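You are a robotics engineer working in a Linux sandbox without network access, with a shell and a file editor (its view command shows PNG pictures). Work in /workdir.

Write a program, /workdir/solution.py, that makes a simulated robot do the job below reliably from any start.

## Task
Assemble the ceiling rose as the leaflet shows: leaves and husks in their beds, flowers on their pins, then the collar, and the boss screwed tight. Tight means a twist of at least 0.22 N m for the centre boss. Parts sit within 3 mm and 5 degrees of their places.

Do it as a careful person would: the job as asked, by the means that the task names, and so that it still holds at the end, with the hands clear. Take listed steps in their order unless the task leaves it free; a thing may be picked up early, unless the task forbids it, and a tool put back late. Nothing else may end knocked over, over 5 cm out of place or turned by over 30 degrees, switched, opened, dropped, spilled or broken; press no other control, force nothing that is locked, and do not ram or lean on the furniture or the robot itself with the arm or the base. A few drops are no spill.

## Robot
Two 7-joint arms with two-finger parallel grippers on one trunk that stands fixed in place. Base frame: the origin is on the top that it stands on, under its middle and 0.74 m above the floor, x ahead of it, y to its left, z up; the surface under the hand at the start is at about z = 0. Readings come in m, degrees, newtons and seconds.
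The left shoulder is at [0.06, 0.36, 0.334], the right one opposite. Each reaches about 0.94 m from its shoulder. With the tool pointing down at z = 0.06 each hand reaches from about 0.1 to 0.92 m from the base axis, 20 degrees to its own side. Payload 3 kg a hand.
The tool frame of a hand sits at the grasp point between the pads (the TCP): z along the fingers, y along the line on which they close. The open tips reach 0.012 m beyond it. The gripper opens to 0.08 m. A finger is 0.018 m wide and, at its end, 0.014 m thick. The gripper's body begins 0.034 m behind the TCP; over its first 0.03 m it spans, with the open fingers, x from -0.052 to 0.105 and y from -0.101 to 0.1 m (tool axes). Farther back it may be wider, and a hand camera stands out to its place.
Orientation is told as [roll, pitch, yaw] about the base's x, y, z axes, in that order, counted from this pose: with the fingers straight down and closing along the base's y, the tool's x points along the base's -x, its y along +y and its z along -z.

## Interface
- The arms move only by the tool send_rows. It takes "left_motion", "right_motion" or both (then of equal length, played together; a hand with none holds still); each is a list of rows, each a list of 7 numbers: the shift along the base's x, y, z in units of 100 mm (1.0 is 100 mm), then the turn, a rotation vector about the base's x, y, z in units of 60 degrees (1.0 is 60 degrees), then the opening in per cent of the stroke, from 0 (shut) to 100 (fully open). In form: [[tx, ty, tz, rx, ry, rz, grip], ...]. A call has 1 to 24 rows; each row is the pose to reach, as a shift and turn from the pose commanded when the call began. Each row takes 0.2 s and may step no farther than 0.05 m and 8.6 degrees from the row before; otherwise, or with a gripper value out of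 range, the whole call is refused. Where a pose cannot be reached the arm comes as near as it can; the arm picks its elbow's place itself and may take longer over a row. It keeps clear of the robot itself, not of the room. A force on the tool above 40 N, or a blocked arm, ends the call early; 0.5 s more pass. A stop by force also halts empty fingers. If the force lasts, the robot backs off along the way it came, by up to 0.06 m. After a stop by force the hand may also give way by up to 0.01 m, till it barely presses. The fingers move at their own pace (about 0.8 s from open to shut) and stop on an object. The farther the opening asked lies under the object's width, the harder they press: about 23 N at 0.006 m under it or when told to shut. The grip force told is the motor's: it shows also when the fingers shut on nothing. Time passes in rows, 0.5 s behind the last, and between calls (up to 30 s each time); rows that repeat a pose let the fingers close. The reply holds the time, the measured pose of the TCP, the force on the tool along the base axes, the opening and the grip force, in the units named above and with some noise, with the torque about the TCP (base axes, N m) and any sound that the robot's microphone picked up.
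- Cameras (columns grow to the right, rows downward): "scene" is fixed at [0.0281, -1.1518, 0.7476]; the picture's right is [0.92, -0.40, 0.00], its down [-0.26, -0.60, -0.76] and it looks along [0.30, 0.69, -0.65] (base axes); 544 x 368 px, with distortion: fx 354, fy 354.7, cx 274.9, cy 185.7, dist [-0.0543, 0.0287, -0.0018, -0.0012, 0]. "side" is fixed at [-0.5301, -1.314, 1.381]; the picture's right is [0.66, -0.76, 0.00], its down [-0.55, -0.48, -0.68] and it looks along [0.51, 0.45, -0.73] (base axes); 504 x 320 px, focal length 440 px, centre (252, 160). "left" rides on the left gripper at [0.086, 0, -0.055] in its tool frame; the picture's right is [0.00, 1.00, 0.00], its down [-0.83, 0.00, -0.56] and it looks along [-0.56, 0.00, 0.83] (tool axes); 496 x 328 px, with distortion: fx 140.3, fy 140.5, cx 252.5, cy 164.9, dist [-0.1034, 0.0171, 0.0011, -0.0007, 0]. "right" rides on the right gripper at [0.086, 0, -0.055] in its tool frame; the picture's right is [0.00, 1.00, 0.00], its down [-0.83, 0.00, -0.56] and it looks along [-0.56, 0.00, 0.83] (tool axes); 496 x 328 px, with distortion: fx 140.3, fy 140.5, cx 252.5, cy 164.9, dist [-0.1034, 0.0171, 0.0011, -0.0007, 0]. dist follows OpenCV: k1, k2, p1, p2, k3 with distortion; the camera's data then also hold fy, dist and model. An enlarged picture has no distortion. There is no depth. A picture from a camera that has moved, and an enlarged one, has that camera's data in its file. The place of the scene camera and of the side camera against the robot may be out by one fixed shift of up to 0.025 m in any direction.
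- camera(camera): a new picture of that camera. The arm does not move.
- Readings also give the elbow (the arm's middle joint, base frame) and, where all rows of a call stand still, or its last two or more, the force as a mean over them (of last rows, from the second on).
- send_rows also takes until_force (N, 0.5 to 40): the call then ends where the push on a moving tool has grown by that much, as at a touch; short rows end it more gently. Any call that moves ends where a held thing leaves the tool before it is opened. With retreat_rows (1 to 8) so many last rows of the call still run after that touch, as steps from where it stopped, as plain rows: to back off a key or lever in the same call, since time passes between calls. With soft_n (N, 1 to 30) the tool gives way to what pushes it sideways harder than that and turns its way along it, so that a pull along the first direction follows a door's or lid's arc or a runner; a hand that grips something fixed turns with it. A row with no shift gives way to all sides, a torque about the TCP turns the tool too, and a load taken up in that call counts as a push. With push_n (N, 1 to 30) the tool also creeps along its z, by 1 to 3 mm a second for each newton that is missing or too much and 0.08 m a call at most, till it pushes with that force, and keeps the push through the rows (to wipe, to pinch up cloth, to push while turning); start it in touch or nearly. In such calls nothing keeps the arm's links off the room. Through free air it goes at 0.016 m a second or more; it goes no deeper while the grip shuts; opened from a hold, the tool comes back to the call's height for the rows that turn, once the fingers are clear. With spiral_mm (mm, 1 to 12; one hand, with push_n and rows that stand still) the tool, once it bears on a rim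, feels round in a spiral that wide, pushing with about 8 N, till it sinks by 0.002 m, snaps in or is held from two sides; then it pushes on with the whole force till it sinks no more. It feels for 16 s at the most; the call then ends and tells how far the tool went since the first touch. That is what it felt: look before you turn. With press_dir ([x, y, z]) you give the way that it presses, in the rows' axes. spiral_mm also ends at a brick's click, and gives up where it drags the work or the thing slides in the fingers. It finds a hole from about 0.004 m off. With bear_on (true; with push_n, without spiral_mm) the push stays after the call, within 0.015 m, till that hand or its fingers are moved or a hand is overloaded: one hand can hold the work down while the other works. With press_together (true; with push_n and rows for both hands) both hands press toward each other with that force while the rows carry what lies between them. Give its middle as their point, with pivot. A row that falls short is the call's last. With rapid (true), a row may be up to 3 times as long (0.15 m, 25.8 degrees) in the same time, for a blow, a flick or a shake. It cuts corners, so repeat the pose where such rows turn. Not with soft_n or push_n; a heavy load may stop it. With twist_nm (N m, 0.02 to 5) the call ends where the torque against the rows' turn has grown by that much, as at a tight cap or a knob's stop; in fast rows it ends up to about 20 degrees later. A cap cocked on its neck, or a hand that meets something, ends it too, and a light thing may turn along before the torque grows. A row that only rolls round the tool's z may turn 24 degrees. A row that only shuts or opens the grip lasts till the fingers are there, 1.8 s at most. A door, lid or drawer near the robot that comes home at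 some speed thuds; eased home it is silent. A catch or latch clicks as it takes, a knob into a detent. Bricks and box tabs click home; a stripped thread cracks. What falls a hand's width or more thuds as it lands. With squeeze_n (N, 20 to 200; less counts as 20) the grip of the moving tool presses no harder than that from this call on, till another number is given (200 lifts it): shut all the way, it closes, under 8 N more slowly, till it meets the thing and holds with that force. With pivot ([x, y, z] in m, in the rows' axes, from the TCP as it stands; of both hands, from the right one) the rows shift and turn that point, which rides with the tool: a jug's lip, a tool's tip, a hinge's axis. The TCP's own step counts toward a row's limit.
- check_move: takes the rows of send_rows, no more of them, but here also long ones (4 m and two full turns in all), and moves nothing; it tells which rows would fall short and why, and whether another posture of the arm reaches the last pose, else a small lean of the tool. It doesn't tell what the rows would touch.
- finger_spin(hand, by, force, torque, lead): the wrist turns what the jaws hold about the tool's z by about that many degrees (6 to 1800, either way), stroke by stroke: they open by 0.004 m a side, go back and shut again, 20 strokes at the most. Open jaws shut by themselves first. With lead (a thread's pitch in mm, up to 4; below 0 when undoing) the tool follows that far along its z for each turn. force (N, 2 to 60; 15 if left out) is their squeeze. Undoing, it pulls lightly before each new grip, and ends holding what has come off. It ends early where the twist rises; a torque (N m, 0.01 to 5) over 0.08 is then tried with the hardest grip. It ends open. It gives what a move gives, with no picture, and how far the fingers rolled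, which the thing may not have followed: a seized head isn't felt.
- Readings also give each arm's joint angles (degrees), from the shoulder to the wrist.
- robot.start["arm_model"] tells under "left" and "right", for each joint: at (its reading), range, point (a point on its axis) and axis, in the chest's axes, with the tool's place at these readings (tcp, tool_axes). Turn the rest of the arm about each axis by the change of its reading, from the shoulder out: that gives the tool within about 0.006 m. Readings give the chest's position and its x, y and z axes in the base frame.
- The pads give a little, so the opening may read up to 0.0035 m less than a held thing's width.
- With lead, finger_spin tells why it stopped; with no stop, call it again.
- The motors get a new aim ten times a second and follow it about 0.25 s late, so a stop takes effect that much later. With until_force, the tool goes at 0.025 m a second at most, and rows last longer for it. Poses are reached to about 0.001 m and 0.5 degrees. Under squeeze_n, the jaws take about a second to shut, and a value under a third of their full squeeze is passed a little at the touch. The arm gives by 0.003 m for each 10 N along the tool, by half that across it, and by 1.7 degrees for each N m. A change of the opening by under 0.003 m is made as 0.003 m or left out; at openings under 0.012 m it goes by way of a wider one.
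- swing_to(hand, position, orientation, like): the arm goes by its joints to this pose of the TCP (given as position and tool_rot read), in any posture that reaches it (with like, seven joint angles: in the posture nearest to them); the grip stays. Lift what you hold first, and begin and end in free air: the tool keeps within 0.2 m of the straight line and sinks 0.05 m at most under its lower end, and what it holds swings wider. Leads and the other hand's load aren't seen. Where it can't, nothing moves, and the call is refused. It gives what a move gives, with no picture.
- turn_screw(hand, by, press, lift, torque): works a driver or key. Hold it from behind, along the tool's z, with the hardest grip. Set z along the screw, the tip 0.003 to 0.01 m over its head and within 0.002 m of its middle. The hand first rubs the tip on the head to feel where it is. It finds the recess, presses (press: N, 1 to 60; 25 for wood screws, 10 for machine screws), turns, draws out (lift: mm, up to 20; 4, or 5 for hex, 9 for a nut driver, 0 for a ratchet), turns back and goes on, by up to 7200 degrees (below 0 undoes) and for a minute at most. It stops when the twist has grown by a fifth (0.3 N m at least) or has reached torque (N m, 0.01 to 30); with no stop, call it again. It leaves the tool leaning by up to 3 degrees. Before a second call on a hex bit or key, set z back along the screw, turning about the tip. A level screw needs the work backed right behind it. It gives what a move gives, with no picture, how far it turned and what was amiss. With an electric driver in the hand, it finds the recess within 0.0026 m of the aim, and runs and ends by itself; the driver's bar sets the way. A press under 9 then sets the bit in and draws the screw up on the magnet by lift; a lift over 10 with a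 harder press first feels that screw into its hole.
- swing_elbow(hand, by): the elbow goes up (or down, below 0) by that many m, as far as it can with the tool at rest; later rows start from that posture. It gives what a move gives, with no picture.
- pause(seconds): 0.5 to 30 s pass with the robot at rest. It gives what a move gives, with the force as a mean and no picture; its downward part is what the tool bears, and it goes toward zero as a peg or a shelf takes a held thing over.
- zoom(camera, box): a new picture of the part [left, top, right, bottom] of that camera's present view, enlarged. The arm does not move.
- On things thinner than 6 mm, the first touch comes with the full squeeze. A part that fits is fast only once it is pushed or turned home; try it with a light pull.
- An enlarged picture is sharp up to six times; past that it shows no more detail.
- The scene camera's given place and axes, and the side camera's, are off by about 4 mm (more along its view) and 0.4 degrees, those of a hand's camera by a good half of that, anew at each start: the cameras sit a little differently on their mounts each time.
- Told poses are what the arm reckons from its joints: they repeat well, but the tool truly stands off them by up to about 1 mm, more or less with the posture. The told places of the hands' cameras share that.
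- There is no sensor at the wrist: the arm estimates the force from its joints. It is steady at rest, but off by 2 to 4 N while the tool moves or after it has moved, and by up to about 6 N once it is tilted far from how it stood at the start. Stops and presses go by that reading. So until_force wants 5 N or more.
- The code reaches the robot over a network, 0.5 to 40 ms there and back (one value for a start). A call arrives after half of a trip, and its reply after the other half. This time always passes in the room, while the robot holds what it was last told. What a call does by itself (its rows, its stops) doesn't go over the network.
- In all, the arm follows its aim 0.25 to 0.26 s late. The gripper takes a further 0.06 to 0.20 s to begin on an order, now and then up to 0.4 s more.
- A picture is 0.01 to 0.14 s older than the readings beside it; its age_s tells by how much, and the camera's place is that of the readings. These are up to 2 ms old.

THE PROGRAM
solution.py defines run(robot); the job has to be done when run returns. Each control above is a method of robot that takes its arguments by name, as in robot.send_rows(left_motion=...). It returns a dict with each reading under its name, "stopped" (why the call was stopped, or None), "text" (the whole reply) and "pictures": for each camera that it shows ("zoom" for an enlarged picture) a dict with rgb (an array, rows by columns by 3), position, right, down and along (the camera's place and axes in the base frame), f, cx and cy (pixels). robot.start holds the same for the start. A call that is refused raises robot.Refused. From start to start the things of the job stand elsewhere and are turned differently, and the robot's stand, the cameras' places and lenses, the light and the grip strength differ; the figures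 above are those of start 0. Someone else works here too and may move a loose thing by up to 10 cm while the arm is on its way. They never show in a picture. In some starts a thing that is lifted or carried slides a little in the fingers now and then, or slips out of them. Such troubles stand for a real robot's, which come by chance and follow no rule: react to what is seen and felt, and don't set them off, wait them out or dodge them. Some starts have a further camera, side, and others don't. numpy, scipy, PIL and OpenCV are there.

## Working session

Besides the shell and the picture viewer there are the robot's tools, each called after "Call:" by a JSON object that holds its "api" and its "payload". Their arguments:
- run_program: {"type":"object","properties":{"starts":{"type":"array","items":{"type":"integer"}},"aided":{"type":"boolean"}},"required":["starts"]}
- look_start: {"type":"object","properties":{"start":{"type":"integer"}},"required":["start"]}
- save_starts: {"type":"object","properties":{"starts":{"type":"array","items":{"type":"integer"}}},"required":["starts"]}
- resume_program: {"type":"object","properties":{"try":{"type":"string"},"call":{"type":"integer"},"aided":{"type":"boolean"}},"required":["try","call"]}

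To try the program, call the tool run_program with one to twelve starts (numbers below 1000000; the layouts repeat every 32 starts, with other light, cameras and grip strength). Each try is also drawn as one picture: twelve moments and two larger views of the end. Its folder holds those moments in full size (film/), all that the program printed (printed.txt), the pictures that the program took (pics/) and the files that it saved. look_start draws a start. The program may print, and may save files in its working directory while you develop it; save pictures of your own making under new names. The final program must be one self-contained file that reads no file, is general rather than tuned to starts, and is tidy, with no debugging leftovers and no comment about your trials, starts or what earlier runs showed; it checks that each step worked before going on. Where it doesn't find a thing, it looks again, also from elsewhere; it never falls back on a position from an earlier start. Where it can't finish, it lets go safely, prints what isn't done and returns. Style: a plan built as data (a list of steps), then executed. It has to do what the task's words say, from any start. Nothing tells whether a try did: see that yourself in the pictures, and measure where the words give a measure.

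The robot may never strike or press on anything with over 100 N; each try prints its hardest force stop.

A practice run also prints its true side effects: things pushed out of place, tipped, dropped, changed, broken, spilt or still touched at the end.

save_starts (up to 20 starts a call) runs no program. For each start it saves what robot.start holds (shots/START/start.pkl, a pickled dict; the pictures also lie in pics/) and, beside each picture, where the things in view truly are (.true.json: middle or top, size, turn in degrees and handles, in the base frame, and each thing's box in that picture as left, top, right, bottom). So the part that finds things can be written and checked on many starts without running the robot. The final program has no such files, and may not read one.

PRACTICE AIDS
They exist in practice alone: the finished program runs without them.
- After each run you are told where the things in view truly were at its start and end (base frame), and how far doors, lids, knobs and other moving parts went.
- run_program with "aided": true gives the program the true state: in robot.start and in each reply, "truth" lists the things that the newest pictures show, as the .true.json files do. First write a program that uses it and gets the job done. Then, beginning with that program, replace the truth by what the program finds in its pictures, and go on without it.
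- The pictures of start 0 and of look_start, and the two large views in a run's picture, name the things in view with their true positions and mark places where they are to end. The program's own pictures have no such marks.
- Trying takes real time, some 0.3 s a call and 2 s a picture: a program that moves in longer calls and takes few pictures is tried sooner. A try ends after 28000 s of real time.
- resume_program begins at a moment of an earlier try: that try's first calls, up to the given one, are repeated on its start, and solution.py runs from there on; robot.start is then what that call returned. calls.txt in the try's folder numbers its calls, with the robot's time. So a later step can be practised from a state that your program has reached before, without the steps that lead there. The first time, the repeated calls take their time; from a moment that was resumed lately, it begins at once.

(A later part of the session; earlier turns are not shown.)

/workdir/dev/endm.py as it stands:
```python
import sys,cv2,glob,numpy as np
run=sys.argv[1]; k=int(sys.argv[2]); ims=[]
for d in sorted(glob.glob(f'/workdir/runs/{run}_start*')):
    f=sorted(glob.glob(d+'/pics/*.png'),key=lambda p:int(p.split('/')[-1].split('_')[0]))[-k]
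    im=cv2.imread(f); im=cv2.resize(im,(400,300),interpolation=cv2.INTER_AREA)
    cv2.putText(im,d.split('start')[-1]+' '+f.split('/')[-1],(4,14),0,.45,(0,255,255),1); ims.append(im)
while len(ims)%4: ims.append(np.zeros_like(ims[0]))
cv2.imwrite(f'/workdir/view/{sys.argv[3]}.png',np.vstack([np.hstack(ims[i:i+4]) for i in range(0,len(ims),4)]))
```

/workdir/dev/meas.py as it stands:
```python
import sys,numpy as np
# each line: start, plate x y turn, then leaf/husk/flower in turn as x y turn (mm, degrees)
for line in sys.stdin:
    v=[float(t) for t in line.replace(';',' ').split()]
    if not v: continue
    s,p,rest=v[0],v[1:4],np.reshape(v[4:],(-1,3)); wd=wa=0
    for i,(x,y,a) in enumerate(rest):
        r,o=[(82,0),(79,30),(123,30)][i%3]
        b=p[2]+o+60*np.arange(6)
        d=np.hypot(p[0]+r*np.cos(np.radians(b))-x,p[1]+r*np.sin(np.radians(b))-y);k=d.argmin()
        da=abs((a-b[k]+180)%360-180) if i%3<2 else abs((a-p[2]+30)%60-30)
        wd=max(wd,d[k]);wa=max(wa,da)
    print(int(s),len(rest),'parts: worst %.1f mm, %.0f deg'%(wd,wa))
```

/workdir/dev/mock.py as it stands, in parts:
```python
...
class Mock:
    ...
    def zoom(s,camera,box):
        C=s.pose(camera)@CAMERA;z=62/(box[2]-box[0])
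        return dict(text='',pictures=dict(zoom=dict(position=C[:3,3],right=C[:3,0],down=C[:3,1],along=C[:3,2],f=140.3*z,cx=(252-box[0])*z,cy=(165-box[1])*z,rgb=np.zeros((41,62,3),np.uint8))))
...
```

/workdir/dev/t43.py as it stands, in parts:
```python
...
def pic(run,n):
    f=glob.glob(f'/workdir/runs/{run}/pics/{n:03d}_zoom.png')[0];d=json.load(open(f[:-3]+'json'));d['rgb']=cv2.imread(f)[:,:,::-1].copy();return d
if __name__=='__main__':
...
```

Call:
{"api": "run_program", "payload": {"starts": [264,249,255,261,236,237,238,239,240,241,242,243]}}

```text
start 264: the program ran to its end; ended at 1311 s after 686 calls; force stops 0; side effects: none; picture: runs/042_start264/film.png
truly, at the start (base frame, m): rose backplate middle [0.355, 0.185, 0.041], turned -90.0 degrees; long plaster leaf middle [0.183, 0.455, 0.01], turned 133.0 degrees; small plaster husk middle [0.536, -0.113, 0.011], turned -19.0 degrees; plaster flower middle [0.652, -0.095, 0.008], turned 83.0 degrees; long plaster leaf middle [0.248, 0.651, 0.01], turned -166.0 degrees; small plaster husk middle [0.353, -0.126, 0.011], turned -58.0 degrees; plaster flower middle [0.254, -0.173, 0.008], turned -35.0 degrees; long plaster leaf middle [0.229, 0.564, 0.01], turned 5.0 degrees; small plaster husk middle [0.569, -0.193, 0.011], turned 134.0 degrees; plaster flower middle [0.404, -0.045, 0.008], turned 153.0 degrees; long plaster leaf middle [0.387, 0.495, 0.01], turned -68.0 degrees; small plaster husk middle [0.141, 0.017, 0.011], turned -155.0 degrees; plaster flower middle [0.468, -0.01, 0.008], turned -40.0 degrees; long plaster leaf middle [0.558, 0.617, 0.01], turned -46.0 degrees; small plaster husk middle [0.479, -0.126, 0.011], turned 4.0 degrees; plaster flower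 middle [0.326, -0.067, 0.008], turned -73.0 degrees
truly, at the end (base frame, m): rose backplate middle [0.355, 0.185, 0.041], turned -90.0 degrees; long plaster leaf middle [0.356, 0.103, 0.032], turned -90.0 degrees; small plaster husk middle [0.315, 0.253, 0.033], turned 120.0 degrees; plaster flower middle [0.417, 0.078, 0.03], turned 148.0 degrees; long plaster leaf middle [0.284, 0.227, 0.032], turned 150.0 degrees; small plaster husk middle [0.394, 0.253, 0.033], turned 60.0 degrees; plaster flower middle [0.293, 0.078, 0.03], turned 90.0 degrees; long plaster leaf middle [0.355, 0.267, 0.032], turned 90.0 degrees; small plaster husk middle [0.316, 0.117, 0.033], turned -120.0 degrees; plaster flower middle [0.417, 0.291, 0.03], turned -90.0 degrees; long plaster leaf middle [0.426, 0.143, 0.032], turned -30.0 degrees; small plaster husk middle [0.394, 0.117, 0.033], turned -60.0 degrees; plaster flower middle [0.479, 0.185, 0.03], turned -150.0 degrees; long plaster leaf middle [0.284, 0.144, 0.032], turned -150.0 degrees; small plaster husk middle [0.433, 0.185, 0.033], turned 0.0 degrees; plaster flower middle [0.231, 0.185, 0.03], turned -90.0 degrees
fit leaf 5: a leaf has slipped out of the fingers
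fit the collar: a collar is not where it was
The rose is assembled.

start 249: the program ran to its end; ended at 1489 s after 774 calls; force stops 0; side effects: none; picture: runs/042_start249/film.png
truly, at the start (base frame, m): rose backplate middle [0.327, 0.076, 0.041], turned -95.0 degrees; long plaster leaf middle [0.247, 0.286, 0.01], turned 6.0 degrees; small plaster husk middle [0.099, -0.036, 0.011], turned -169.0 degrees; plaster flower middle [0.42, -0.135, 0.008], turned 41.0 degrees; long plaster leaf middle [0.241, 0.382, 0.01], turned 127.0 degrees; small plaster husk middle [0.342, -0.367, 0.011], turned 18.0 degrees; plaster flower middle [0.266, -0.188, 0.008], turned 16.0 degrees; long plaster leaf middle [0.265, 0.518, 0.01], turned 168.0 degrees; small plaster husk middle [0.41, -0.343, 0.011], turned 9.0 degrees; plaster flower middle [0.351, -0.254, 0.008], turned -173.0 degrees; long plaster leaf middle [0.415, 0.288, 0.01], turned 9.0 degrees; small plaster husk middle [0.432, -0.272, 0.011], turned 47.0 degrees; plaster flower middle [0.433, -0.204, 0.008], turned -13.0 degrees; long plaster leaf middle [0.436, 0.356, 0.01], turned -3.0 degrees; small plaster husk middle [0.13, -0.168, 0.011], turned 130.0 degrees; plaster flower middle [0.336, -0.165, 0.008], turned 102.0 degrees
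truly, at the end (base frame, m): rose backplate middle [0.327, 0.075, 0.041], turned -95.0 degrees; long plaster leaf middle [0.401, 0.111, 0.032], turned 25.0 degrees; small plaster husk middle [0.405, 0.069, 0.033], turned -5.0 degrees; plaster flower middle [0.397, 0.176, 0.03], turned -95.0 degrees; long plaster leaf middle [0.393, 0.028, 0.032], turned -35.0 degrees; small plaster husk middle [0.361, 0.004, 0.033], turned -65.0 degrees; plaster flower middle [0.204, 0.085, 0.03], turned 25.0 degrees; long plaster leaf middle [0.259, 0.123, 0.032], turned 146.0 degrees; small plaster husk middle [0.282, 0.011, 0.033], turned -125.0 degrees; plaster flower middle [0.257, -0.026, 0.03], turned -34.0 degrees; long plaster leaf middle [0.319, -0.007, 0.032], turned -95.0 degrees; small plaster husk middle [0.248, 0.083, 0.033], turned 175.0 degrees; plaster flower middle [0.379, -0.036, 0.03], turned 145.0 degrees; long plaster leaf middle [0.333, 0.156, 0.032], turned 85.0 degrees; small plaster husk middle [0.293, 0.147, 0.033], turned 115.0 degrees; plaster flower middle [0.274, 0.187, 0.03], turned 86.0 degrees
fit leaf 1: a leaf has slipped out of the fingers
solution.py:1543: UserWarning: Gimbal lock detected. Setting third angle to zero since it is not possible to uniquely determine all angles.
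  arm.travel(joints, solids)
fit leaf 6: a leaf has slipped out of the fingers
The rose is assembled.

start 255: the program ran to its end; ended at 1189 s after 652 calls; force stops 0; side effects: none; picture: runs/042_start255/film.png
truly, at the start (base frame, m): rose backplate middle [0.334, 0.165, 0.041], turned -87.0 degrees; long plaster leaf middle [0.337, 0.39, 0.01], turned 21.0 degrees; small plaster husk middle [0.294, -0.158, 0.011], turned -70.0 degrees; plaster flower middle [0.403, -0.049, 0.008], turned -125.0 degrees; long plaster leaf middle [0.376, 0.496, 0.01], turned 10.0 degrees; small plaster husk middle [0.64, -0.072, 0.011], turned -42.0 degrees; plaster flower middle [0.267, -0.274, 0.008], turned 146.0 degrees; long plaster leaf middle [0.172, 0.501, 0.01], turned 169.0 degrees; small plaster husk middle [0.473, -0.035, 0.011], turned 97.0 degrees; plaster flower middle [0.389, -0.128, 0.008], turned 5.0 degrees; long plaster leaf middle [0.408, 0.597, 0.01], turned -89.0 degrees; small plaster husk middle [0.609, -0.137, 0.011], turned 163.0 degrees; plaster flower middle [0.346, -0.055, 0.008], turned -95.0 degrees; long plaster leaf middle [0.561, 0.456, 0.01], turned 164.0 degrees; small plaster husk middle [0.563, -0.26, 0.011], turned -151.0 degrees; plaster flower middle [0.284, -0.039, 0.008], turned -64.0 degrees
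truly, at the end (base frame, m): rose backplate middle [0.334, 0.165, 0.041], turned -87.0 degrees; long plaster leaf middle [0.408, 0.128, 0.032], turned -27.0 degrees; small plaster husk middle [0.37, 0.234, 0.033], turned 63.0 degrees; plaster flower middle [0.457, 0.171, 0.03], turned 34.0 degrees; long plaster leaf middle [0.402, 0.21, 0.032], turned 33.0 degrees; small plaster husk middle [0.376, 0.1, 0.033], turned -57.0 degrees; plaster flower middle [0.401, 0.061, 0.03], turned -26.0 degrees; long plaster leaf middle [0.338, 0.082, 0.032], turned -86.0 degrees; small plaster husk middle [0.254, 0.16, 0.033], turned -177.0 degrees; plaster flower middle [0.278, 0.056, 0.03], turned 34.0 degrees; long plaster leaf middle [0.261, 0.202, 0.032], turned 153.0 degrees; small plaster husk middle [0.291, 0.23, 0.033], turned 123.0 degrees; plaster flower middle [0.266, 0.268, 0.03], turned 34.0 degrees; long plaster leaf middle [0.329, 0.246, 0.032], turned 93.0 degrees; small plaster husk middle [0.299, 0.095, 0.033], turned -117.0 degrees; plaster flower middle [0.389, 0.275, 0.03], turned -26.0 degrees
The rose is assembled.

start 261: the program ran to its end; ended at 1187 s after 651 calls; force stops 0; side effects: none; picture: runs/042_start261/film.png
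truly, at the start (base frame, m): rose backplate middle [0.292, 0.137, 0.041], turned -86.0 degrees; long plaster leaf middle [0.268, 0.35, 0.01], turned 10.0 degrees; small plaster husk middle [0.388, -0.213, 0.011], turned -178.0 degrees; plaster flower middle [0.212, -0.166, 0.008], turned 34.0 degrees; long plaster leaf middle [0.265, 0.426, 0.01], turned 1.0 degrees; small plaster husk middle [0.373, -0.08, 0.011], turned -144.0 degrees; plaster flower middle [0.325, -0.14, 0.008], turned -100.0 degrees; long plaster leaf middle [0.255, 0.49, 0.01], turned 0.0 degrees; small plaster husk middle [0.393, -0.151, 0.011], turned 27.0 degrees; plaster flower middle [0.295, -0.077, 0.008], turned 79.0 degrees; long plaster leaf middle [0.098, 0.533, 0.01], turned -3.0 degrees; small plaster husk middle [0.255, -0.225, 0.011], turned -175.0 degrees; plaster flower middle [0.458, -0.163, 0.008], turned -72.0 degrees; long plaster leaf middle [0.461, 0.403, 0.01], turned -3.0 degrees; small plaster husk middle [0.13, -0.145, 0.011], turned 163.0 degrees; plaster flower middle [0.393, -0.269, 0.008], turned -1.0 degrees
truly, at the end (base frame, m): rose backplate middle [0.292, 0.138, 0.041], turned -86.0 degrees; long plaster leaf middle [0.365, 0.101, 0.032], turned -26.0 degrees; small plaster husk middle [0.335, 0.072, 0.033], turned -56.0 degrees; plaster flower middle [0.223, 0.24, 0.03], turned 34.0 degrees; long plaster leaf middle [0.218, 0.173, 0.032], turned 154.0 degrees; small plaster husk middle [0.37, 0.142, 0.033], turned 3.0 degrees; plaster flower middle [0.346, 0.248, 0.03], turned -25.0 degrees; long plaster leaf middle [0.223, 0.093, 0.032], turned -147.0 degrees; small plaster husk middle [0.213, 0.132, 0.033], turned -176.0 degrees; plaster flower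 middle [0.414, 0.145, 0.03], turned -87.0 degrees; long plaster leaf middle [0.297, 0.056, 0.032], turned -87.0 degrees; small plaster husk middle [0.256, 0.067, 0.033], turned -117.0 degrees; plaster flower middle [0.168, 0.13, 0.03], turned 34.0 degrees; long plaster leaf middle [0.36, 0.182, 0.032], turned 33.0 degrees; small plaster husk middle [0.248, 0.203, 0.033], turned 120.0 degrees; plaster flower middle [0.237, 0.027, 0.03], turned 94.0 degrees
The rose is assembled.

start 236: the program ran to its end; ended at 1200 s after 652 calls; force stops 0; side effects: none; picture: runs/042_start236/film.png
truly, at the start (base frame, m): rose backplate middle [0.341, 0.19, 0.041], turned -93.0 degrees; long plaster leaf middle [0.237, 0.401, 0.01], turned 3.0 degrees; small plaster husk middle [0.226, -0.197, 0.011], turned 120.0 degrees; plaster flower middle [0.113, -0.03, 0.008], turned 55.0 degrees; long plaster leaf middle [0.285, 0.497, 0.01], turned 41.0 degrees; small plaster husk middle [0.056, 0.06, 0.011], turned 1.0 degrees; plaster flower middle [0.329, -0.118, 0.008], turned 92.0 degrees; long plaster leaf middle [0.236, 0.606, 0.01], turned -8.0 degrees; small plaster husk middle [0.535, -0.098, 0.011], turned -33.0 degrees; plaster flower middle [0.353, -0.305, 0.008], turned -114.0 degrees; long plaster leaf middle [0.567, 0.471, 0.01], turned 91.0 degrees; small plaster husk middle [0.385, -0.046, 0.011], turned 46.0 degrees; plaster flower middle [0.155, -0.128, 0.008], turned 95.0 degrees; long plaster leaf middle [0.428, 0.47, 0.01], turned -146.0 degrees; small plaster husk middle [0.272, -0.166, 0.011], turned -93.0 degrees; plaster flower middle [0.455, -0.055, 0.008], turned 10.0 degrees
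truly, at the end (base frame, m): rose backplate middle [0.341, 0.19, 0.041], turned -93.0 degrees; long plaster leaf middle [0.345, 0.272, 0.032], turned 87.0 degrees; small plaster husk middle [0.298, 0.123, 0.033], turned -124.0 degrees; plaster flower middle [0.274, 0.087, 0.03], turned -37.0 degrees; long plaster leaf middle [0.267, 0.153, 0.032], turned -153.0 degrees; small plaster husk middle [0.419, 0.185, 0.033], turned -3.0 degrees; plaster flower middle [0.397, 0.079, 0.03], turned -154.0 degrees; long plaster leaf middle [0.274, 0.235, 0.032], turned 147.0 degrees; small plaster husk middle [0.377, 0.12, 0.033], turned -62.0 degrees; plaster flower middle [0.464, 0.183, 0.03], turned 27.0 degrees; long plaster leaf middle [0.337, 0.107, 0.032], turned -93.0 degrees; small plaster husk middle [0.384, 0.255, 0.033], turned 57.0 degrees; plaster flower middle [0.219, 0.196, 0.03], turned 87.0 degrees; long plaster leaf middle [0.414, 0.228, 0.032], turned 27.0 degrees; small plaster husk middle [0.263, 0.195, 0.033], turned 177.0 degrees; plaster flower middle [0.286, 0.3, 0.03], turned 27.0 degrees
The rose is assembled.

start 237: the program ran to its end; ended at 1136 s after 632 calls; force stops 0; side effects: none; picture: runs/042_start237/film.png
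truly, at the start (base frame, m): rose backplate middle [0.355, 0.085, 0.041], turned -90.0 degrees; long plaster leaf middle [0.341, 0.29, 0.01], turned 14.0 degrees; small plaster husk middle [0.411, -0.127, 0.011], turned -163.0 degrees; plaster flower middle [0.487, -0.215, 0.008], turned -150.0 degrees; long plaster leaf middle [0.336, 0.377, 0.01], turned 169.0 degrees; small plaster husk middle [0.252, -0.171, 0.011], turned 164.0 degrees; plaster flower middle [0.471, -0.129, 0.008], turned -70.0 degrees; long plaster leaf middle [0.545, 0.535, 0.01], turned 174.0 degrees; small plaster husk middle [0.169, -0.192, 0.011], turned -127.0 degrees; plaster flower middle [0.263, -0.331, 0.008], turned 144.0 degrees; small plaster husk middle [0.339, -0.119, 0.011], turned 117.0 degrees; plaster flower middle [0.57, -0.251, 0.008], turned 124.0 degrees; long plaster leaf middle [0.294, 0.491, 0.01], turned -99.0 degrees; small plaster husk middle [0.169, -0.263, 0.011], turned 40.0 degrees; plaster flower middle [0.159, -0.095, 0.008], turned 43.0 degrees; long plaster leaf middle [0.611, 0.411, 0.01], turned 49.0 degrees
truly, at the end (base frame, m): rose backplate middle [0.355, 0.085, 0.041], turned -90.0 degrees; long plaster leaf middle [0.426, 0.126, 0.032], turned 30.0 degrees; small plaster husk middle [0.316, 0.153, 0.033], turned 120.0 degrees; plaster flower middle [0.294, -0.022, 0.03], turned -30.0 degrees; long plaster leaf middle [0.355, 0.167, 0.032], turned 90.0 degrees; small plaster husk middle [0.277, 0.085, 0.033], turned -180.0 degrees; plaster flower middle [0.416, 0.191, 0.03], turned -30.0 degrees; long plaster leaf middle [0.425, 0.043, 0.032], turned -30.0 degrees; small plaster husk middle [0.316, 0.016, 0.033], turned -120.0 degrees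; plaster flower middle [0.479, 0.084, 0.03], turned -31.0 degrees; long plaster leaf middle [0.285, 0.125, 0.032], turned 150.0 degrees; small plaster husk middle [0.394, 0.153, 0.033], turned 60.0 degrees; plaster flower middle [0.417, -0.022, 0.03], turned 30.0 degrees; long plaster leaf middle [0.285, 0.043, 0.032], turned -150.0 degrees; small plaster husk middle [0.394, 0.016, 0.033], turned -60.0 degrees; plaster flower middle [0.293, 0.191, 0.03], turned 90.0 degrees
The rose is assembled.

start 238: the program ran to its end; ended at 1358 s after 706 calls; force stops 0; side effects: none; picture: runs/042_start238/film.png
truly, at the start (base frame, m): rose backplate middle [0.332, -0.398, 0.041], turned -89.0 degrees; long plaster leaf middle [0.244, 0.019, 0.01], turned 20.0 degrees; small plaster husk middle [0.317, -0.649, 0.011], turned -1.0 degrees; plaster flower middle [0.138, -0.497, 0.008], turned -76.0 degrees; long plaster leaf middle [0.109, -0.151, 0.01], turned 106.0 degrees; small plaster husk middle [0.444, -0.794, 0.011], turned -102.0 degrees; plaster flower middle [0.172, -0.743, 0.008], turned -172.0 degrees; long plaster leaf middle [0.437, 0.044, 0.01], turned 125.0 degrees; small plaster husk middle [0.115, -0.654, 0.011], turned -41.0 degrees; plaster flower middle [0.405, -0.597, 0.008], turned -155.0 degrees; long plaster leaf middle [0.422, -0.189, 0.01], turned 6.0 degrees; small plaster husk middle [0.397, -0.67, 0.011], turned 180.0 degrees; plaster flower middle [0.319, -0.838, 0.008], turned 11.0 degrees; long plaster leaf middle [0.353, -0.099, 0.01], turned 6.0 degrees; small plaster husk middle [0.313, -0.757, 0.011], turned -37.0 degrees; plaster flower middle [0.512, -0.805, 0.008], turned 75.0 degrees
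truly, at the end (base frame, m): rose backplate middle [0.332, -0.398, 0.041], turned -89.0 degrees; long plaster leaf middle [0.26, -0.359, 0.032], turned 151.0 degrees; small plaster husk middle [0.411, -0.397, 0.033], turned 1.0 degrees; plaster flower middle [0.392, -0.29, 0.03], turned 31.0 degrees; long plaster leaf middle [0.33, -0.316, 0.032], turned 91.0 degrees; small plaster husk middle [0.254, -0.4, 0.033], turned -179.0 degrees; plaster flower middle [0.269, -0.293, 0.03], turned -149.0 degrees; long plaster leaf middle [0.334, -0.48, 0.032], turned -89.0 degrees; small plaster husk middle [0.29, -0.331, 0.033], turned 121.0 degrees; plaster flower middle [0.455, -0.396, 0.03], turned -29.0 degrees; long plaster leaf middle [0.262, -0.441, 0.032], turned -149.0 degrees; small plaster husk middle [0.37, -0.33, 0.033], turned 61.0 degrees; plaster flower middle [0.209, -0.401, 0.03], turned -30.0 degrees; long plaster leaf middle [0.405, -0.438, 0.032], turned -29.0 degrees; small plaster husk middle [0.294, -0.469, 0.033], turned -119.0 degrees; plaster flower middle [0.272, -0.507, 0.03], turned -28.0 degrees
fit leaf 1: a leaf has slipped out of the fingers
fit flower 6: a flower does not sit in its place
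The rose is assembled.

start 239: the program ran to its end; ended at 1088 s after 599 calls; force stops 0; side effects: none; picture: runs/042_start239/film.png
truly, at the start (base frame, m): rose backplate middle [0.295, 0.188, 0.041], turned 179.0 degrees; long plaster leaf middle [0.353, 0.476, 0.01], turned 87.0 degrees; small plaster husk middle [0.525, -0.127, 0.011], turned 57.0 degrees; plaster flower middle [0.23, -0.027, 0.008], turned -71.0 degrees; long plaster leaf middle [0.241, 0.602, 0.01], turned 6.0 degrees; small plaster husk middle [0.544, -0.037, 0.011], turned -59.0 degrees; plaster flower middle [0.416, -0.329, 0.008], turned -136.0 degrees; long plaster leaf middle [0.179, 0.46, 0.01], turned 74.0 degrees; small plaster husk middle [0.287, -0.257, 0.011], turned -16.0 degrees; plaster flower middle [0.103, -0.169, 0.008], turned -8.0 degrees; long plaster leaf middle [0.446, 0.385, 0.01], turned -2.0 degrees; small plaster husk middle [0.418, -0.136, 0.011], turned 128.0 degrees; plaster flower middle [0.203, -0.139, 0.008], turned -143.0 degrees; long plaster leaf middle [0.442, 0.444, 0.01], turned 1.0 degrees; small plaster husk middle [0.3, -0.321, 0.011], turned -141.0 degrees; plaster flower middle [0.351, -0.111, 0.008], turned 63.0 degrees
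truly, at the end (base frame, m): rose backplate middle [0.295, 0.188, 0.041], turned 179.0 degrees; long plaster leaf middle [0.256, 0.26, 0.032], turned 119.0 degrees; small plaster husk middle [0.225, 0.149, 0.033], turned -151.0 degrees; plaster flower middle [0.403, 0.248, 0.03], turned -61.0 degrees; long plaster leaf middle [0.335, 0.115, 0.032], turned -61.0 degrees; small plaster husk middle [0.296, 0.266, 0.033], turned 89.0 degrees; plaster flower middle [0.401, 0.124, 0.03], turned 0.0 degrees; long plaster leaf middle [0.252, 0.117, 0.032], turned -121.0 degrees; small plaster husk middle [0.293, 0.109, 0.033], turned -91.0 degrees; plaster flower middle [0.293, 0.065, 0.03], turned -121.0 degrees; long plaster leaf middle [0.377, 0.187, 0.032], turned 0.0 degrees; small plaster husk middle [0.227, 0.228, 0.033], turned 150.0 degrees; plaster flower middle [0.189, 0.252, 0.03], turned 120.0 degrees; long plaster leaf middle [0.337, 0.259, 0.032], turned 59.0 degrees; small plaster husk middle [0.363, 0.146, 0.033], turned -31.0 degrees; plaster flower middle [0.187, 0.128, 0.03], turned -121.0 degrees
The rose is assembled.

start 240: the program ran to its end; ended at 1159 s after 636 calls; force stops 0; side effects: none; picture: runs/042_start240/film.png
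truly, at the start (base frame, m): rose backplate middle [0.322, -0.225, 0.041], turned -89.0 degrees; long plaster leaf middle [0.332, 0.256, 0.01], turned 20.0 degrees; small plaster husk middle [0.443, -0.453, 0.011], turned -180.0 degrees; plaster flower middle [0.299, -0.442, 0.008], turned 60.0 degrees; long plaster leaf middle [0.162, 0.011, 0.01], turned 4.0 degrees; small plaster husk middle [0.153, -0.543, 0.011], turned -97.0 degrees; plaster flower middle [0.369, -0.465, 0.008], turned 28.0 degrees; long plaster leaf middle [0.174, 0.079, 0.01], turned 13.0 degrees; small plaster husk middle [0.515, -0.705, 0.011], turned 92.0 degrees; plaster flower middle [0.55, -0.588, 0.008], turned 78.0 degrees; long plaster leaf middle [0.302, 0.078, 0.01], turned 57.0 degrees; small plaster husk middle [0.458, -0.561, 0.011], turned 63.0 degrees; plaster flower middle [0.292, -0.722, 0.008], turned 179.0 degrees; long plaster leaf middle [0.441, 0.01, 0.01], turned 137.0 degrees; small plaster husk middle [0.655, -0.479, 0.011], turned -173.0 degrees; plaster flower middle [0.059, -0.527, 0.008], turned -36.0 degrees
truly, at the end (base frame, m): rose backplate middle [0.322, -0.225, 0.041], turned -89.0 degrees; long plaster leaf middle [0.324, -0.307, 0.032], turned -89.0 degrees; small plaster husk middle [0.4, -0.223, 0.033], turned 1.0 degrees; plaster flower middle [0.381, -0.117, 0.03], turned 151.0 degrees; long plaster leaf middle [0.321, -0.143, 0.032], turned 91.0 degrees; small plaster husk middle [0.281, -0.157, 0.033], turned 121.0 degrees; plaster flower middle [0.444, -0.221, 0.03], turned 32.0 degrees; long plaster leaf middle [0.25, -0.186, 0.032], turned 151.0 degrees; small plaster husk middle [0.243, -0.228, 0.033], turned -179.0 degrees; plaster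 flower middle [0.264, -0.333, 0.03], turned 151.0 degrees; long plaster leaf middle [0.392, -0.183, 0.032], turned 31.0 degrees; small plaster husk middle [0.36, -0.156, 0.033], turned 61.0 degrees; plaster flower middle [0.387, -0.33, 0.03], turned -89.0 degrees; long plaster leaf middle [0.394, -0.263, 0.032], turned -28.0 degrees; small plaster husk middle [0.363, -0.292, 0.033], turned -59.0 degrees; plaster flower middle [0.258, -0.119, 0.03], turned 151.0 degrees
fit flower 4: a flower has escaped the fingers
The rose is assembled.

start 241: the program ran to its end; ended at 1219 s after 666 calls; force stops 0; side effects: none; picture: runs/042_start241/film.png
truly, at the start (base frame, m): rose backplate middle [0.355, 0.085, 0.041], turned -90.0 degrees; long plaster leaf middle [0.285, 0.31, 0.01], turned 1.0 degrees; small plaster husk middle [0.248, -0.39, 0.011], turned 54.0 degrees; plaster flower middle [0.268, -0.118, 0.008], turned -174.0 degrees; long plaster leaf middle [0.277, 0.376, 0.01], turned 3.0 degrees; small plaster husk middle [0.485, -0.13, 0.011], turned 100.0 degrees; plaster flower middle [0.268, -0.183, 0.008], turned 133.0 degrees; long plaster leaf middle [0.264, 0.53, 0.01], turned 131.0 degrees; small plaster husk middle [0.508, -0.325, 0.011], turned 124.0 degrees; plaster flower middle [0.594, -0.402, 0.008], turned 72.0 degrees; long plaster leaf middle [0.438, 0.321, 0.01], turned -11.0 degrees; small plaster husk middle [0.342, -0.144, 0.011], turned 49.0 degrees; plaster flower middle [0.146, -0.049, 0.008], turned 74.0 degrees; long plaster leaf middle [0.431, 0.503, 0.01], turned -174.0 degrees; small plaster husk middle [0.587, -0.186, 0.011], turned 139.0 degrees; plaster flower middle [0.429, -0.13, 0.008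], turned -47.0 degrees
truly, at the end (base frame, m): rose backplate middle [0.354, 0.086, 0.041], turned -90.0 degrees; long plaster leaf middle [0.425, 0.126, 0.032], turned 30.0 degrees; small plaster husk middle [0.275, 0.084, 0.033], turned -180.0 degrees; plaster flower middle [0.415, 0.192, 0.03], turned -90.0 degrees; long plaster leaf middle [0.355, 0.168, 0.032], turned 91.0 degrees; small plaster husk middle [0.434, 0.086, 0.033], turned 1.0 degrees; plaster flower middle [0.231, 0.084, 0.03], turned 151.0 degrees; long plaster leaf middle [0.284, 0.127, 0.032], turned 150.0 degrees; small plaster husk middle [0.315, 0.155, 0.033], turned 120.0 degrees; plaster flower middle [0.417, -0.02, 0.03], turned 30.0 degrees; long plaster leaf middle [0.426, 0.046, 0.032], turned -30.0 degrees; small plaster husk middle [0.394, 0.154, 0.033], turned 60.0 degrees; plaster flower middle [0.292, 0.192, 0.03], turned 30.0 degrees; long plaster leaf middle [0.354, 0.004, 0.032], turned -90.0 degrees; small plaster husk middle [0.316, 0.017, 0.033], turned -120.0 degrees; plaster flower middle [0.476, 0.086, 0.03], turned 151.0 degrees
fit husk 3: the right arm finds no free way
set the boss on the stud: a boss has escaped the fingers
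The rose is assembled.

start 242: the program ran to its end; ended at 1289 s after 690 calls; force stops 0; side effects: none; picture: runs/042_start242/film.png
truly, at the start (base frame, m): rose backplate middle [0.298, -0.234, 0.041], turned -1.0 degrees; long plaster leaf middle [0.311, 0.035, 0.01], turned -136.0 degrees; small plaster husk middle [0.339, -0.681, 0.011], turned -149.0 degrees; plaster flower middle [0.385, -0.474, 0.008], turned 133.0 degrees; long plaster leaf middle [0.124, 0.074, 0.01], turned -53.0 degrees; small plaster husk middle [0.488, -0.29, 0.011], turned 98.0 degrees; plaster flower middle [0.233, -0.71, 0.008], turned 104.0 degrees; long plaster leaf middle [0.229, 0.156, 0.01], turned -99.0 degrees; small plaster husk middle [0.144, -0.652, 0.011], turned 166.0 degrees; plaster flower middle [0.458, -0.62, 0.008], turned -82.0 degrees; long plaster leaf middle [0.454, -0.017, 0.01], turned 11.0 degrees; small plaster husk middle [0.517, -0.405, 0.011], turned 18.0 degrees; plaster flower middle [0.283, -0.434, 0.008], turned 123.0 degrees; long plaster leaf middle [0.431, 0.071, 0.01], turned 0.0 degrees; small plaster husk middle [0.469, -0.483, 0.011], turned -111.0 degrees; plaster flower middle [0.46, -0.553, 0.008], turned -1.0 degrees
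truly, at the end (base frame, m): rose backplate middle [0.299, -0.234, 0.041], turned -1.0 degrees; long plaster leaf middle [0.342, -0.164, 0.032], turned 58.0 degrees; small plaster husk middle [0.23, -0.272, 0.033], turned -151.0 degrees; plaster flower middle [0.302, -0.112, 0.03], turned -121.0 degrees; long plaster leaf middle [0.337, -0.306, 0.032], turned -61.0 degrees; small plaster husk middle [0.365, -0.275, 0.033], turned -32.0 degrees; plaster flower middle [0.404, -0.298, 0.03], turned 179.0 degrees; long plaster leaf middle [0.256, -0.305, 0.032], turned -121.0 degrees; small plaster husk middle [0.297, -0.313, 0.033], turned -91.0 degrees; plaster flower middle [0.296, -0.358, 0.03], turned 59.0 degrees; long plaster leaf middle [0.381, -0.236, 0.032], turned -1.0 degrees; small plaster husk middle [0.367, -0.196, 0.033], turned 29.0 degrees; plaster flower middle [0.406, -0.176, 0.03], turned -122.0 degrees; long plaster leaf middle [0.258, -0.163, 0.032], turned 119.0 degrees; small plaster husk middle [0.3, -0.155, 0.033], turned 89.0 degrees; plaster flower middle [0.194, -0.17, 0.03], turned 59.0 degrees
fit leaf 5: the left arm does not reach down there
The rose is assembled.

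start 243: the program ran to its end; ended at 1258 s after 710 calls; force stops 0; side effects: none; picture: runs/042_start243/film.png
truly, at the start (base frame, m): rose backplate middle [0.334, -0.021, 0.041], turned -91.0 degrees; long plaster leaf middle [0.208, 0.18, 0.01], turned 2.0 degrees; small plaster husk middle [0.323, -0.286, 0.011], turned 56.0 degrees; plaster flower middle [0.385, -0.307, 0.008], turned 94.0 degrees; long plaster leaf middle [0.369, 0.41, 0.01], turned 141.0 degrees; small plaster husk middle [0.255, -0.32, 0.011], turned 128.0 degrees; plaster flower middle [0.272, -0.497, 0.008], turned 83.0 degrees; long plaster leaf middle [0.274, 0.301, 0.01], turned -18.0 degrees; small plaster husk middle [0.299, -0.402, 0.011], turned -71.0 degrees; plaster flower middle [0.416, -0.247, 0.008], turned -68.0 degrees; long plaster leaf middle [0.398, 0.195, 0.01], turned -152.0 degrees; small plaster husk middle [0.641, -0.357, 0.011], turned 95.0 degrees; plaster flower middle [0.193, -0.242, 0.008], turned -126.0 degrees; long plaster leaf middle [0.569, 0.271, 0.01], turned 171.0 degrees; small plaster husk middle [0.509, -0.355, 0.011], turned -105.0 degrees; plaster flower middle [0.441, -0.409, 0.008], turned 13.0 degrees
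truly, at the end (base frame, m): rose backplate middle [0.334, -0.021, 0.041], turned -91.0 degrees; long plaster leaf middle [0.334, 0.06, 0.032], turned 89.0 degrees; small plaster husk middle [0.374, 0.047, 0.033], turned 60.0 degrees; plaster flower middle [0.21, -0.019, 0.03], turned 149.0 degrees; long plaster leaf middle [0.262, -0.06, 0.032], turned -151.0 degrees; small plaster husk middle [0.295, 0.049, 0.033], turned 119.0 degrees; plaster flower middle [0.393, -0.128, 0.03], turned -151.0 degrees; long plaster leaf middle [0.264, 0.021, 0.032], turned 149.0 degrees; small plaster husk middle [0.255, -0.02, 0.033], turned 179.0 degrees; plaster flower middle [0.397, 0.085, 0.03], turned 29.0 degrees; long plaster leaf middle [0.405, 0.02, 0.032], turned 29.0 degrees; small plaster husk middle [0.412, -0.022, 0.033], turned -1.0 degrees; plaster flower middle [0.273, 0.087, 0.03], turned -150.0 degrees; long plaster leaf middle [0.333, -0.103, 0.032], turned -91.0 degrees; small plaster husk middle [0.294, -0.088, 0.033], turned -121.0 degrees; plaster flower middle [0.271, -0.126, 0.03], turned -31.0 degrees
fit flower 4: a flower is not where it was
check leaves, husks and flowers: a flower does not sit in its place
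The rose is assembled.
```

```bash
cd /workdir/dev; python meas.py <<'E'
264 355 185 -90;356 103 -90;315 253 120;417 78 148;284 227 150;394 253 60;293 78 90;355 267 90;316 117 -120;417 291 -90;426 143 -30;394 117 -60;479 185 -150;284 144 -150;433 185 0;231 185 -90
249 327 75 -95;401 111 25;405 69 -5;397 176 -95;393 28 -35;361 4 -65;204 85 25;259 123 146;282 11 -125;257 -26 -34;319 -7 -95;248 83 175;379 -36 145;333 156 85;293 147 115;274 187 86
255 334 165 -87;408 128 -27;370 234 63;457 171 34;402 210 33;376 100 -57;401 61 -26;338 82 -86;254 160 -177;278 56 34;261 202 153;291 230 123;266 268 34;329 246 93;299 95 -117;389 275 -26
261 292 138 -86;365 101 -26;335 72 -56;223 240 34;218 173 154;370 142 3;346 248 -25;223 93 -147;213 132 -176;414 145 -87;297 56 -87;256 67 -117;168 130 34;360 182 33;248 203 120;237 27 94
236 341 190 -93;345 272 87;298 123 -124;274 87 -37;267 153 -153;419 185 -3;397 79 -154;274 235 147;377 120 -62;464 183 27;337 107 -93;384 255 57;219 196 87;414 228 27;263 195 177;286 300 27
237 355 85 -90;426 126 30;316 153 120;294 -22 -30;355 167 90;277 85 -180;416 191 -30;425 43 -30;316 16 -120;479 84 -31;285 125 150;394 153 60;417 -22 30;285 43 -150;394 16 -60;293 191 90
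238 332 -398 -89;260 -359 151;411 -397 1;392 -290 31;330 -316 91;254 -400 -179;269 -293 -149;334 -480 -89;290 -331 121;455 -396 -29;262 -441 -149;370 -330 61;209 -401 -30;405 -438 -29;294 -469 -119;272 -507 -28
239 295 188 179;256 260 119;225 149 -151;403 248 -61;335 115 -61;296 266 89;401 124 0;252 117 -121;293 109 -91;293 65 -121;377 187 0;227 228 150;189 252 120;337 259 59;363 146 -31;187 128 -121
240 322 -225 -89;324 -307 -89;400 -223 1;381 -117 151;321 -143 91;281 -157 121;444 -221 32;250 -186 151;243 -228 -179;264 -333 151;392 -183 31;360 -156 61;387 -330 -89;394 -263 -28;363 -292 -59;258 -119 151
241 354 86 -90;425 126 30;275 84 -180;415 192 -90;355 168 91;434 86 1;231 84 151;284 127 150;315 155 120;417 -20 30;426 46 -30;394 154 60;292 192 30;354 4 -90;316 17 -120;476 86 151
242 299 -234 -1;342 -164 58;230 -272 -151;302 -112 -121;337 -306 -61;365 -275 -32;404 -298 179;256 -305 -121;297 -313 -91;296 -358 59;381 -236 -1;367 -196 29;406 -176 -122;258 -163 119;300 -155 89;194 -170 59
243 334 -21 -91;334 60 89;374 47 60;210 -19 149;262 -60 -151;295 49 119;393 -128 -151;264 21 149;255 -20 179;397 85 29;405 20 29;412 -22 -1;273 87 -150;333 -103 -91;294 -88 -121;271 -126 -31
E
python endm.py 042 1 e1
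```

```text
264 15 parts: worst 1.0 mm, 2 deg
249 15 parts: worst 1.4 mm, 1 deg
255 15 parts: worst 1.6 mm, 1 deg
261 15 parts: worst 1.9 mm, 4 deg
236 15 parts: worst 1.8 mm, 4 deg
237 15 parts: worst 1.4 mm, 1 deg
238 15 parts: worst 1.9 mm, 1 deg
239 15 parts: worst 1.3 mm, 1 deg
240 15 parts: worst 2.1 mm, 1 deg
241 15 parts: worst 2.0 mm, 1 deg
242 15 parts: worst 1.8 mm, 1 deg
243 15 parts: worst 1.7 mm, 1 deg
```

View /workdir/view/e1.png

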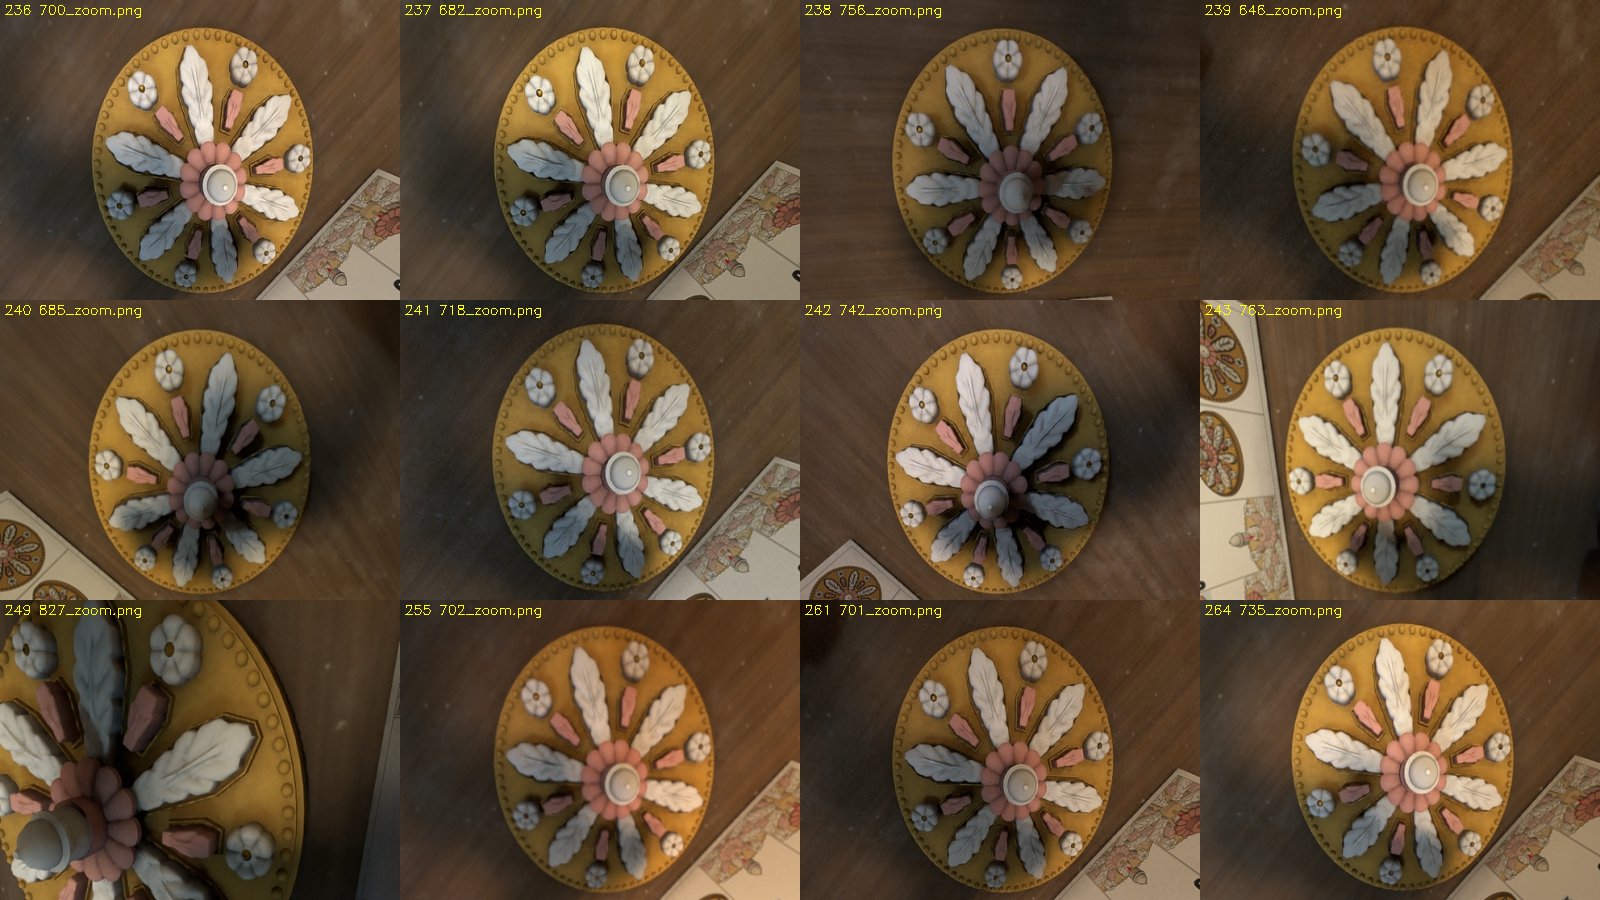

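```bash
cd /workdir; for r in 042_start238 042_start243; do ls runs/$r/pics | grep png | sed 's/_zoom.png//' | tail -42 | tr '\n' ' '; echo; done; python - <<'E'
import glob,cv2,numpy as np
ims=[]
for r in ('238','243'):
    for f in sorted(glob.glob(f'runs/042_start{r}/pics/*zoom.png'))[-34:-14]:
        im=cv2.resize(cv2.imread(f),(300,198),interpolation=cv2.INTER_AREA);cv2.putText(im,r+' '+f.split('/')[-1][:3],(3,12),0,.45,(0,255,0),1);ims.append(im)
cv2.imwrite('view/a.png',np.vstack([np.hstack(ims[i:i+5]) for i in range(0,40,5)]))
E
```

```text
536 542 546 549 559 560 565 570 573 583 584 589 593 596 607 608 613 618 621 624 627 638 650 660 661 667 671 674 678 689 690 695 699 703 713 714 719 723 727 750 754 756 
538 545 548 558 559 564 568 571 582 583 588 592 595 607 608 613 617 620 626 629 632 643 656 667 668 673 677 680 683 693 694 699 704 710 720 721 726 730 732 754 760 763 
```

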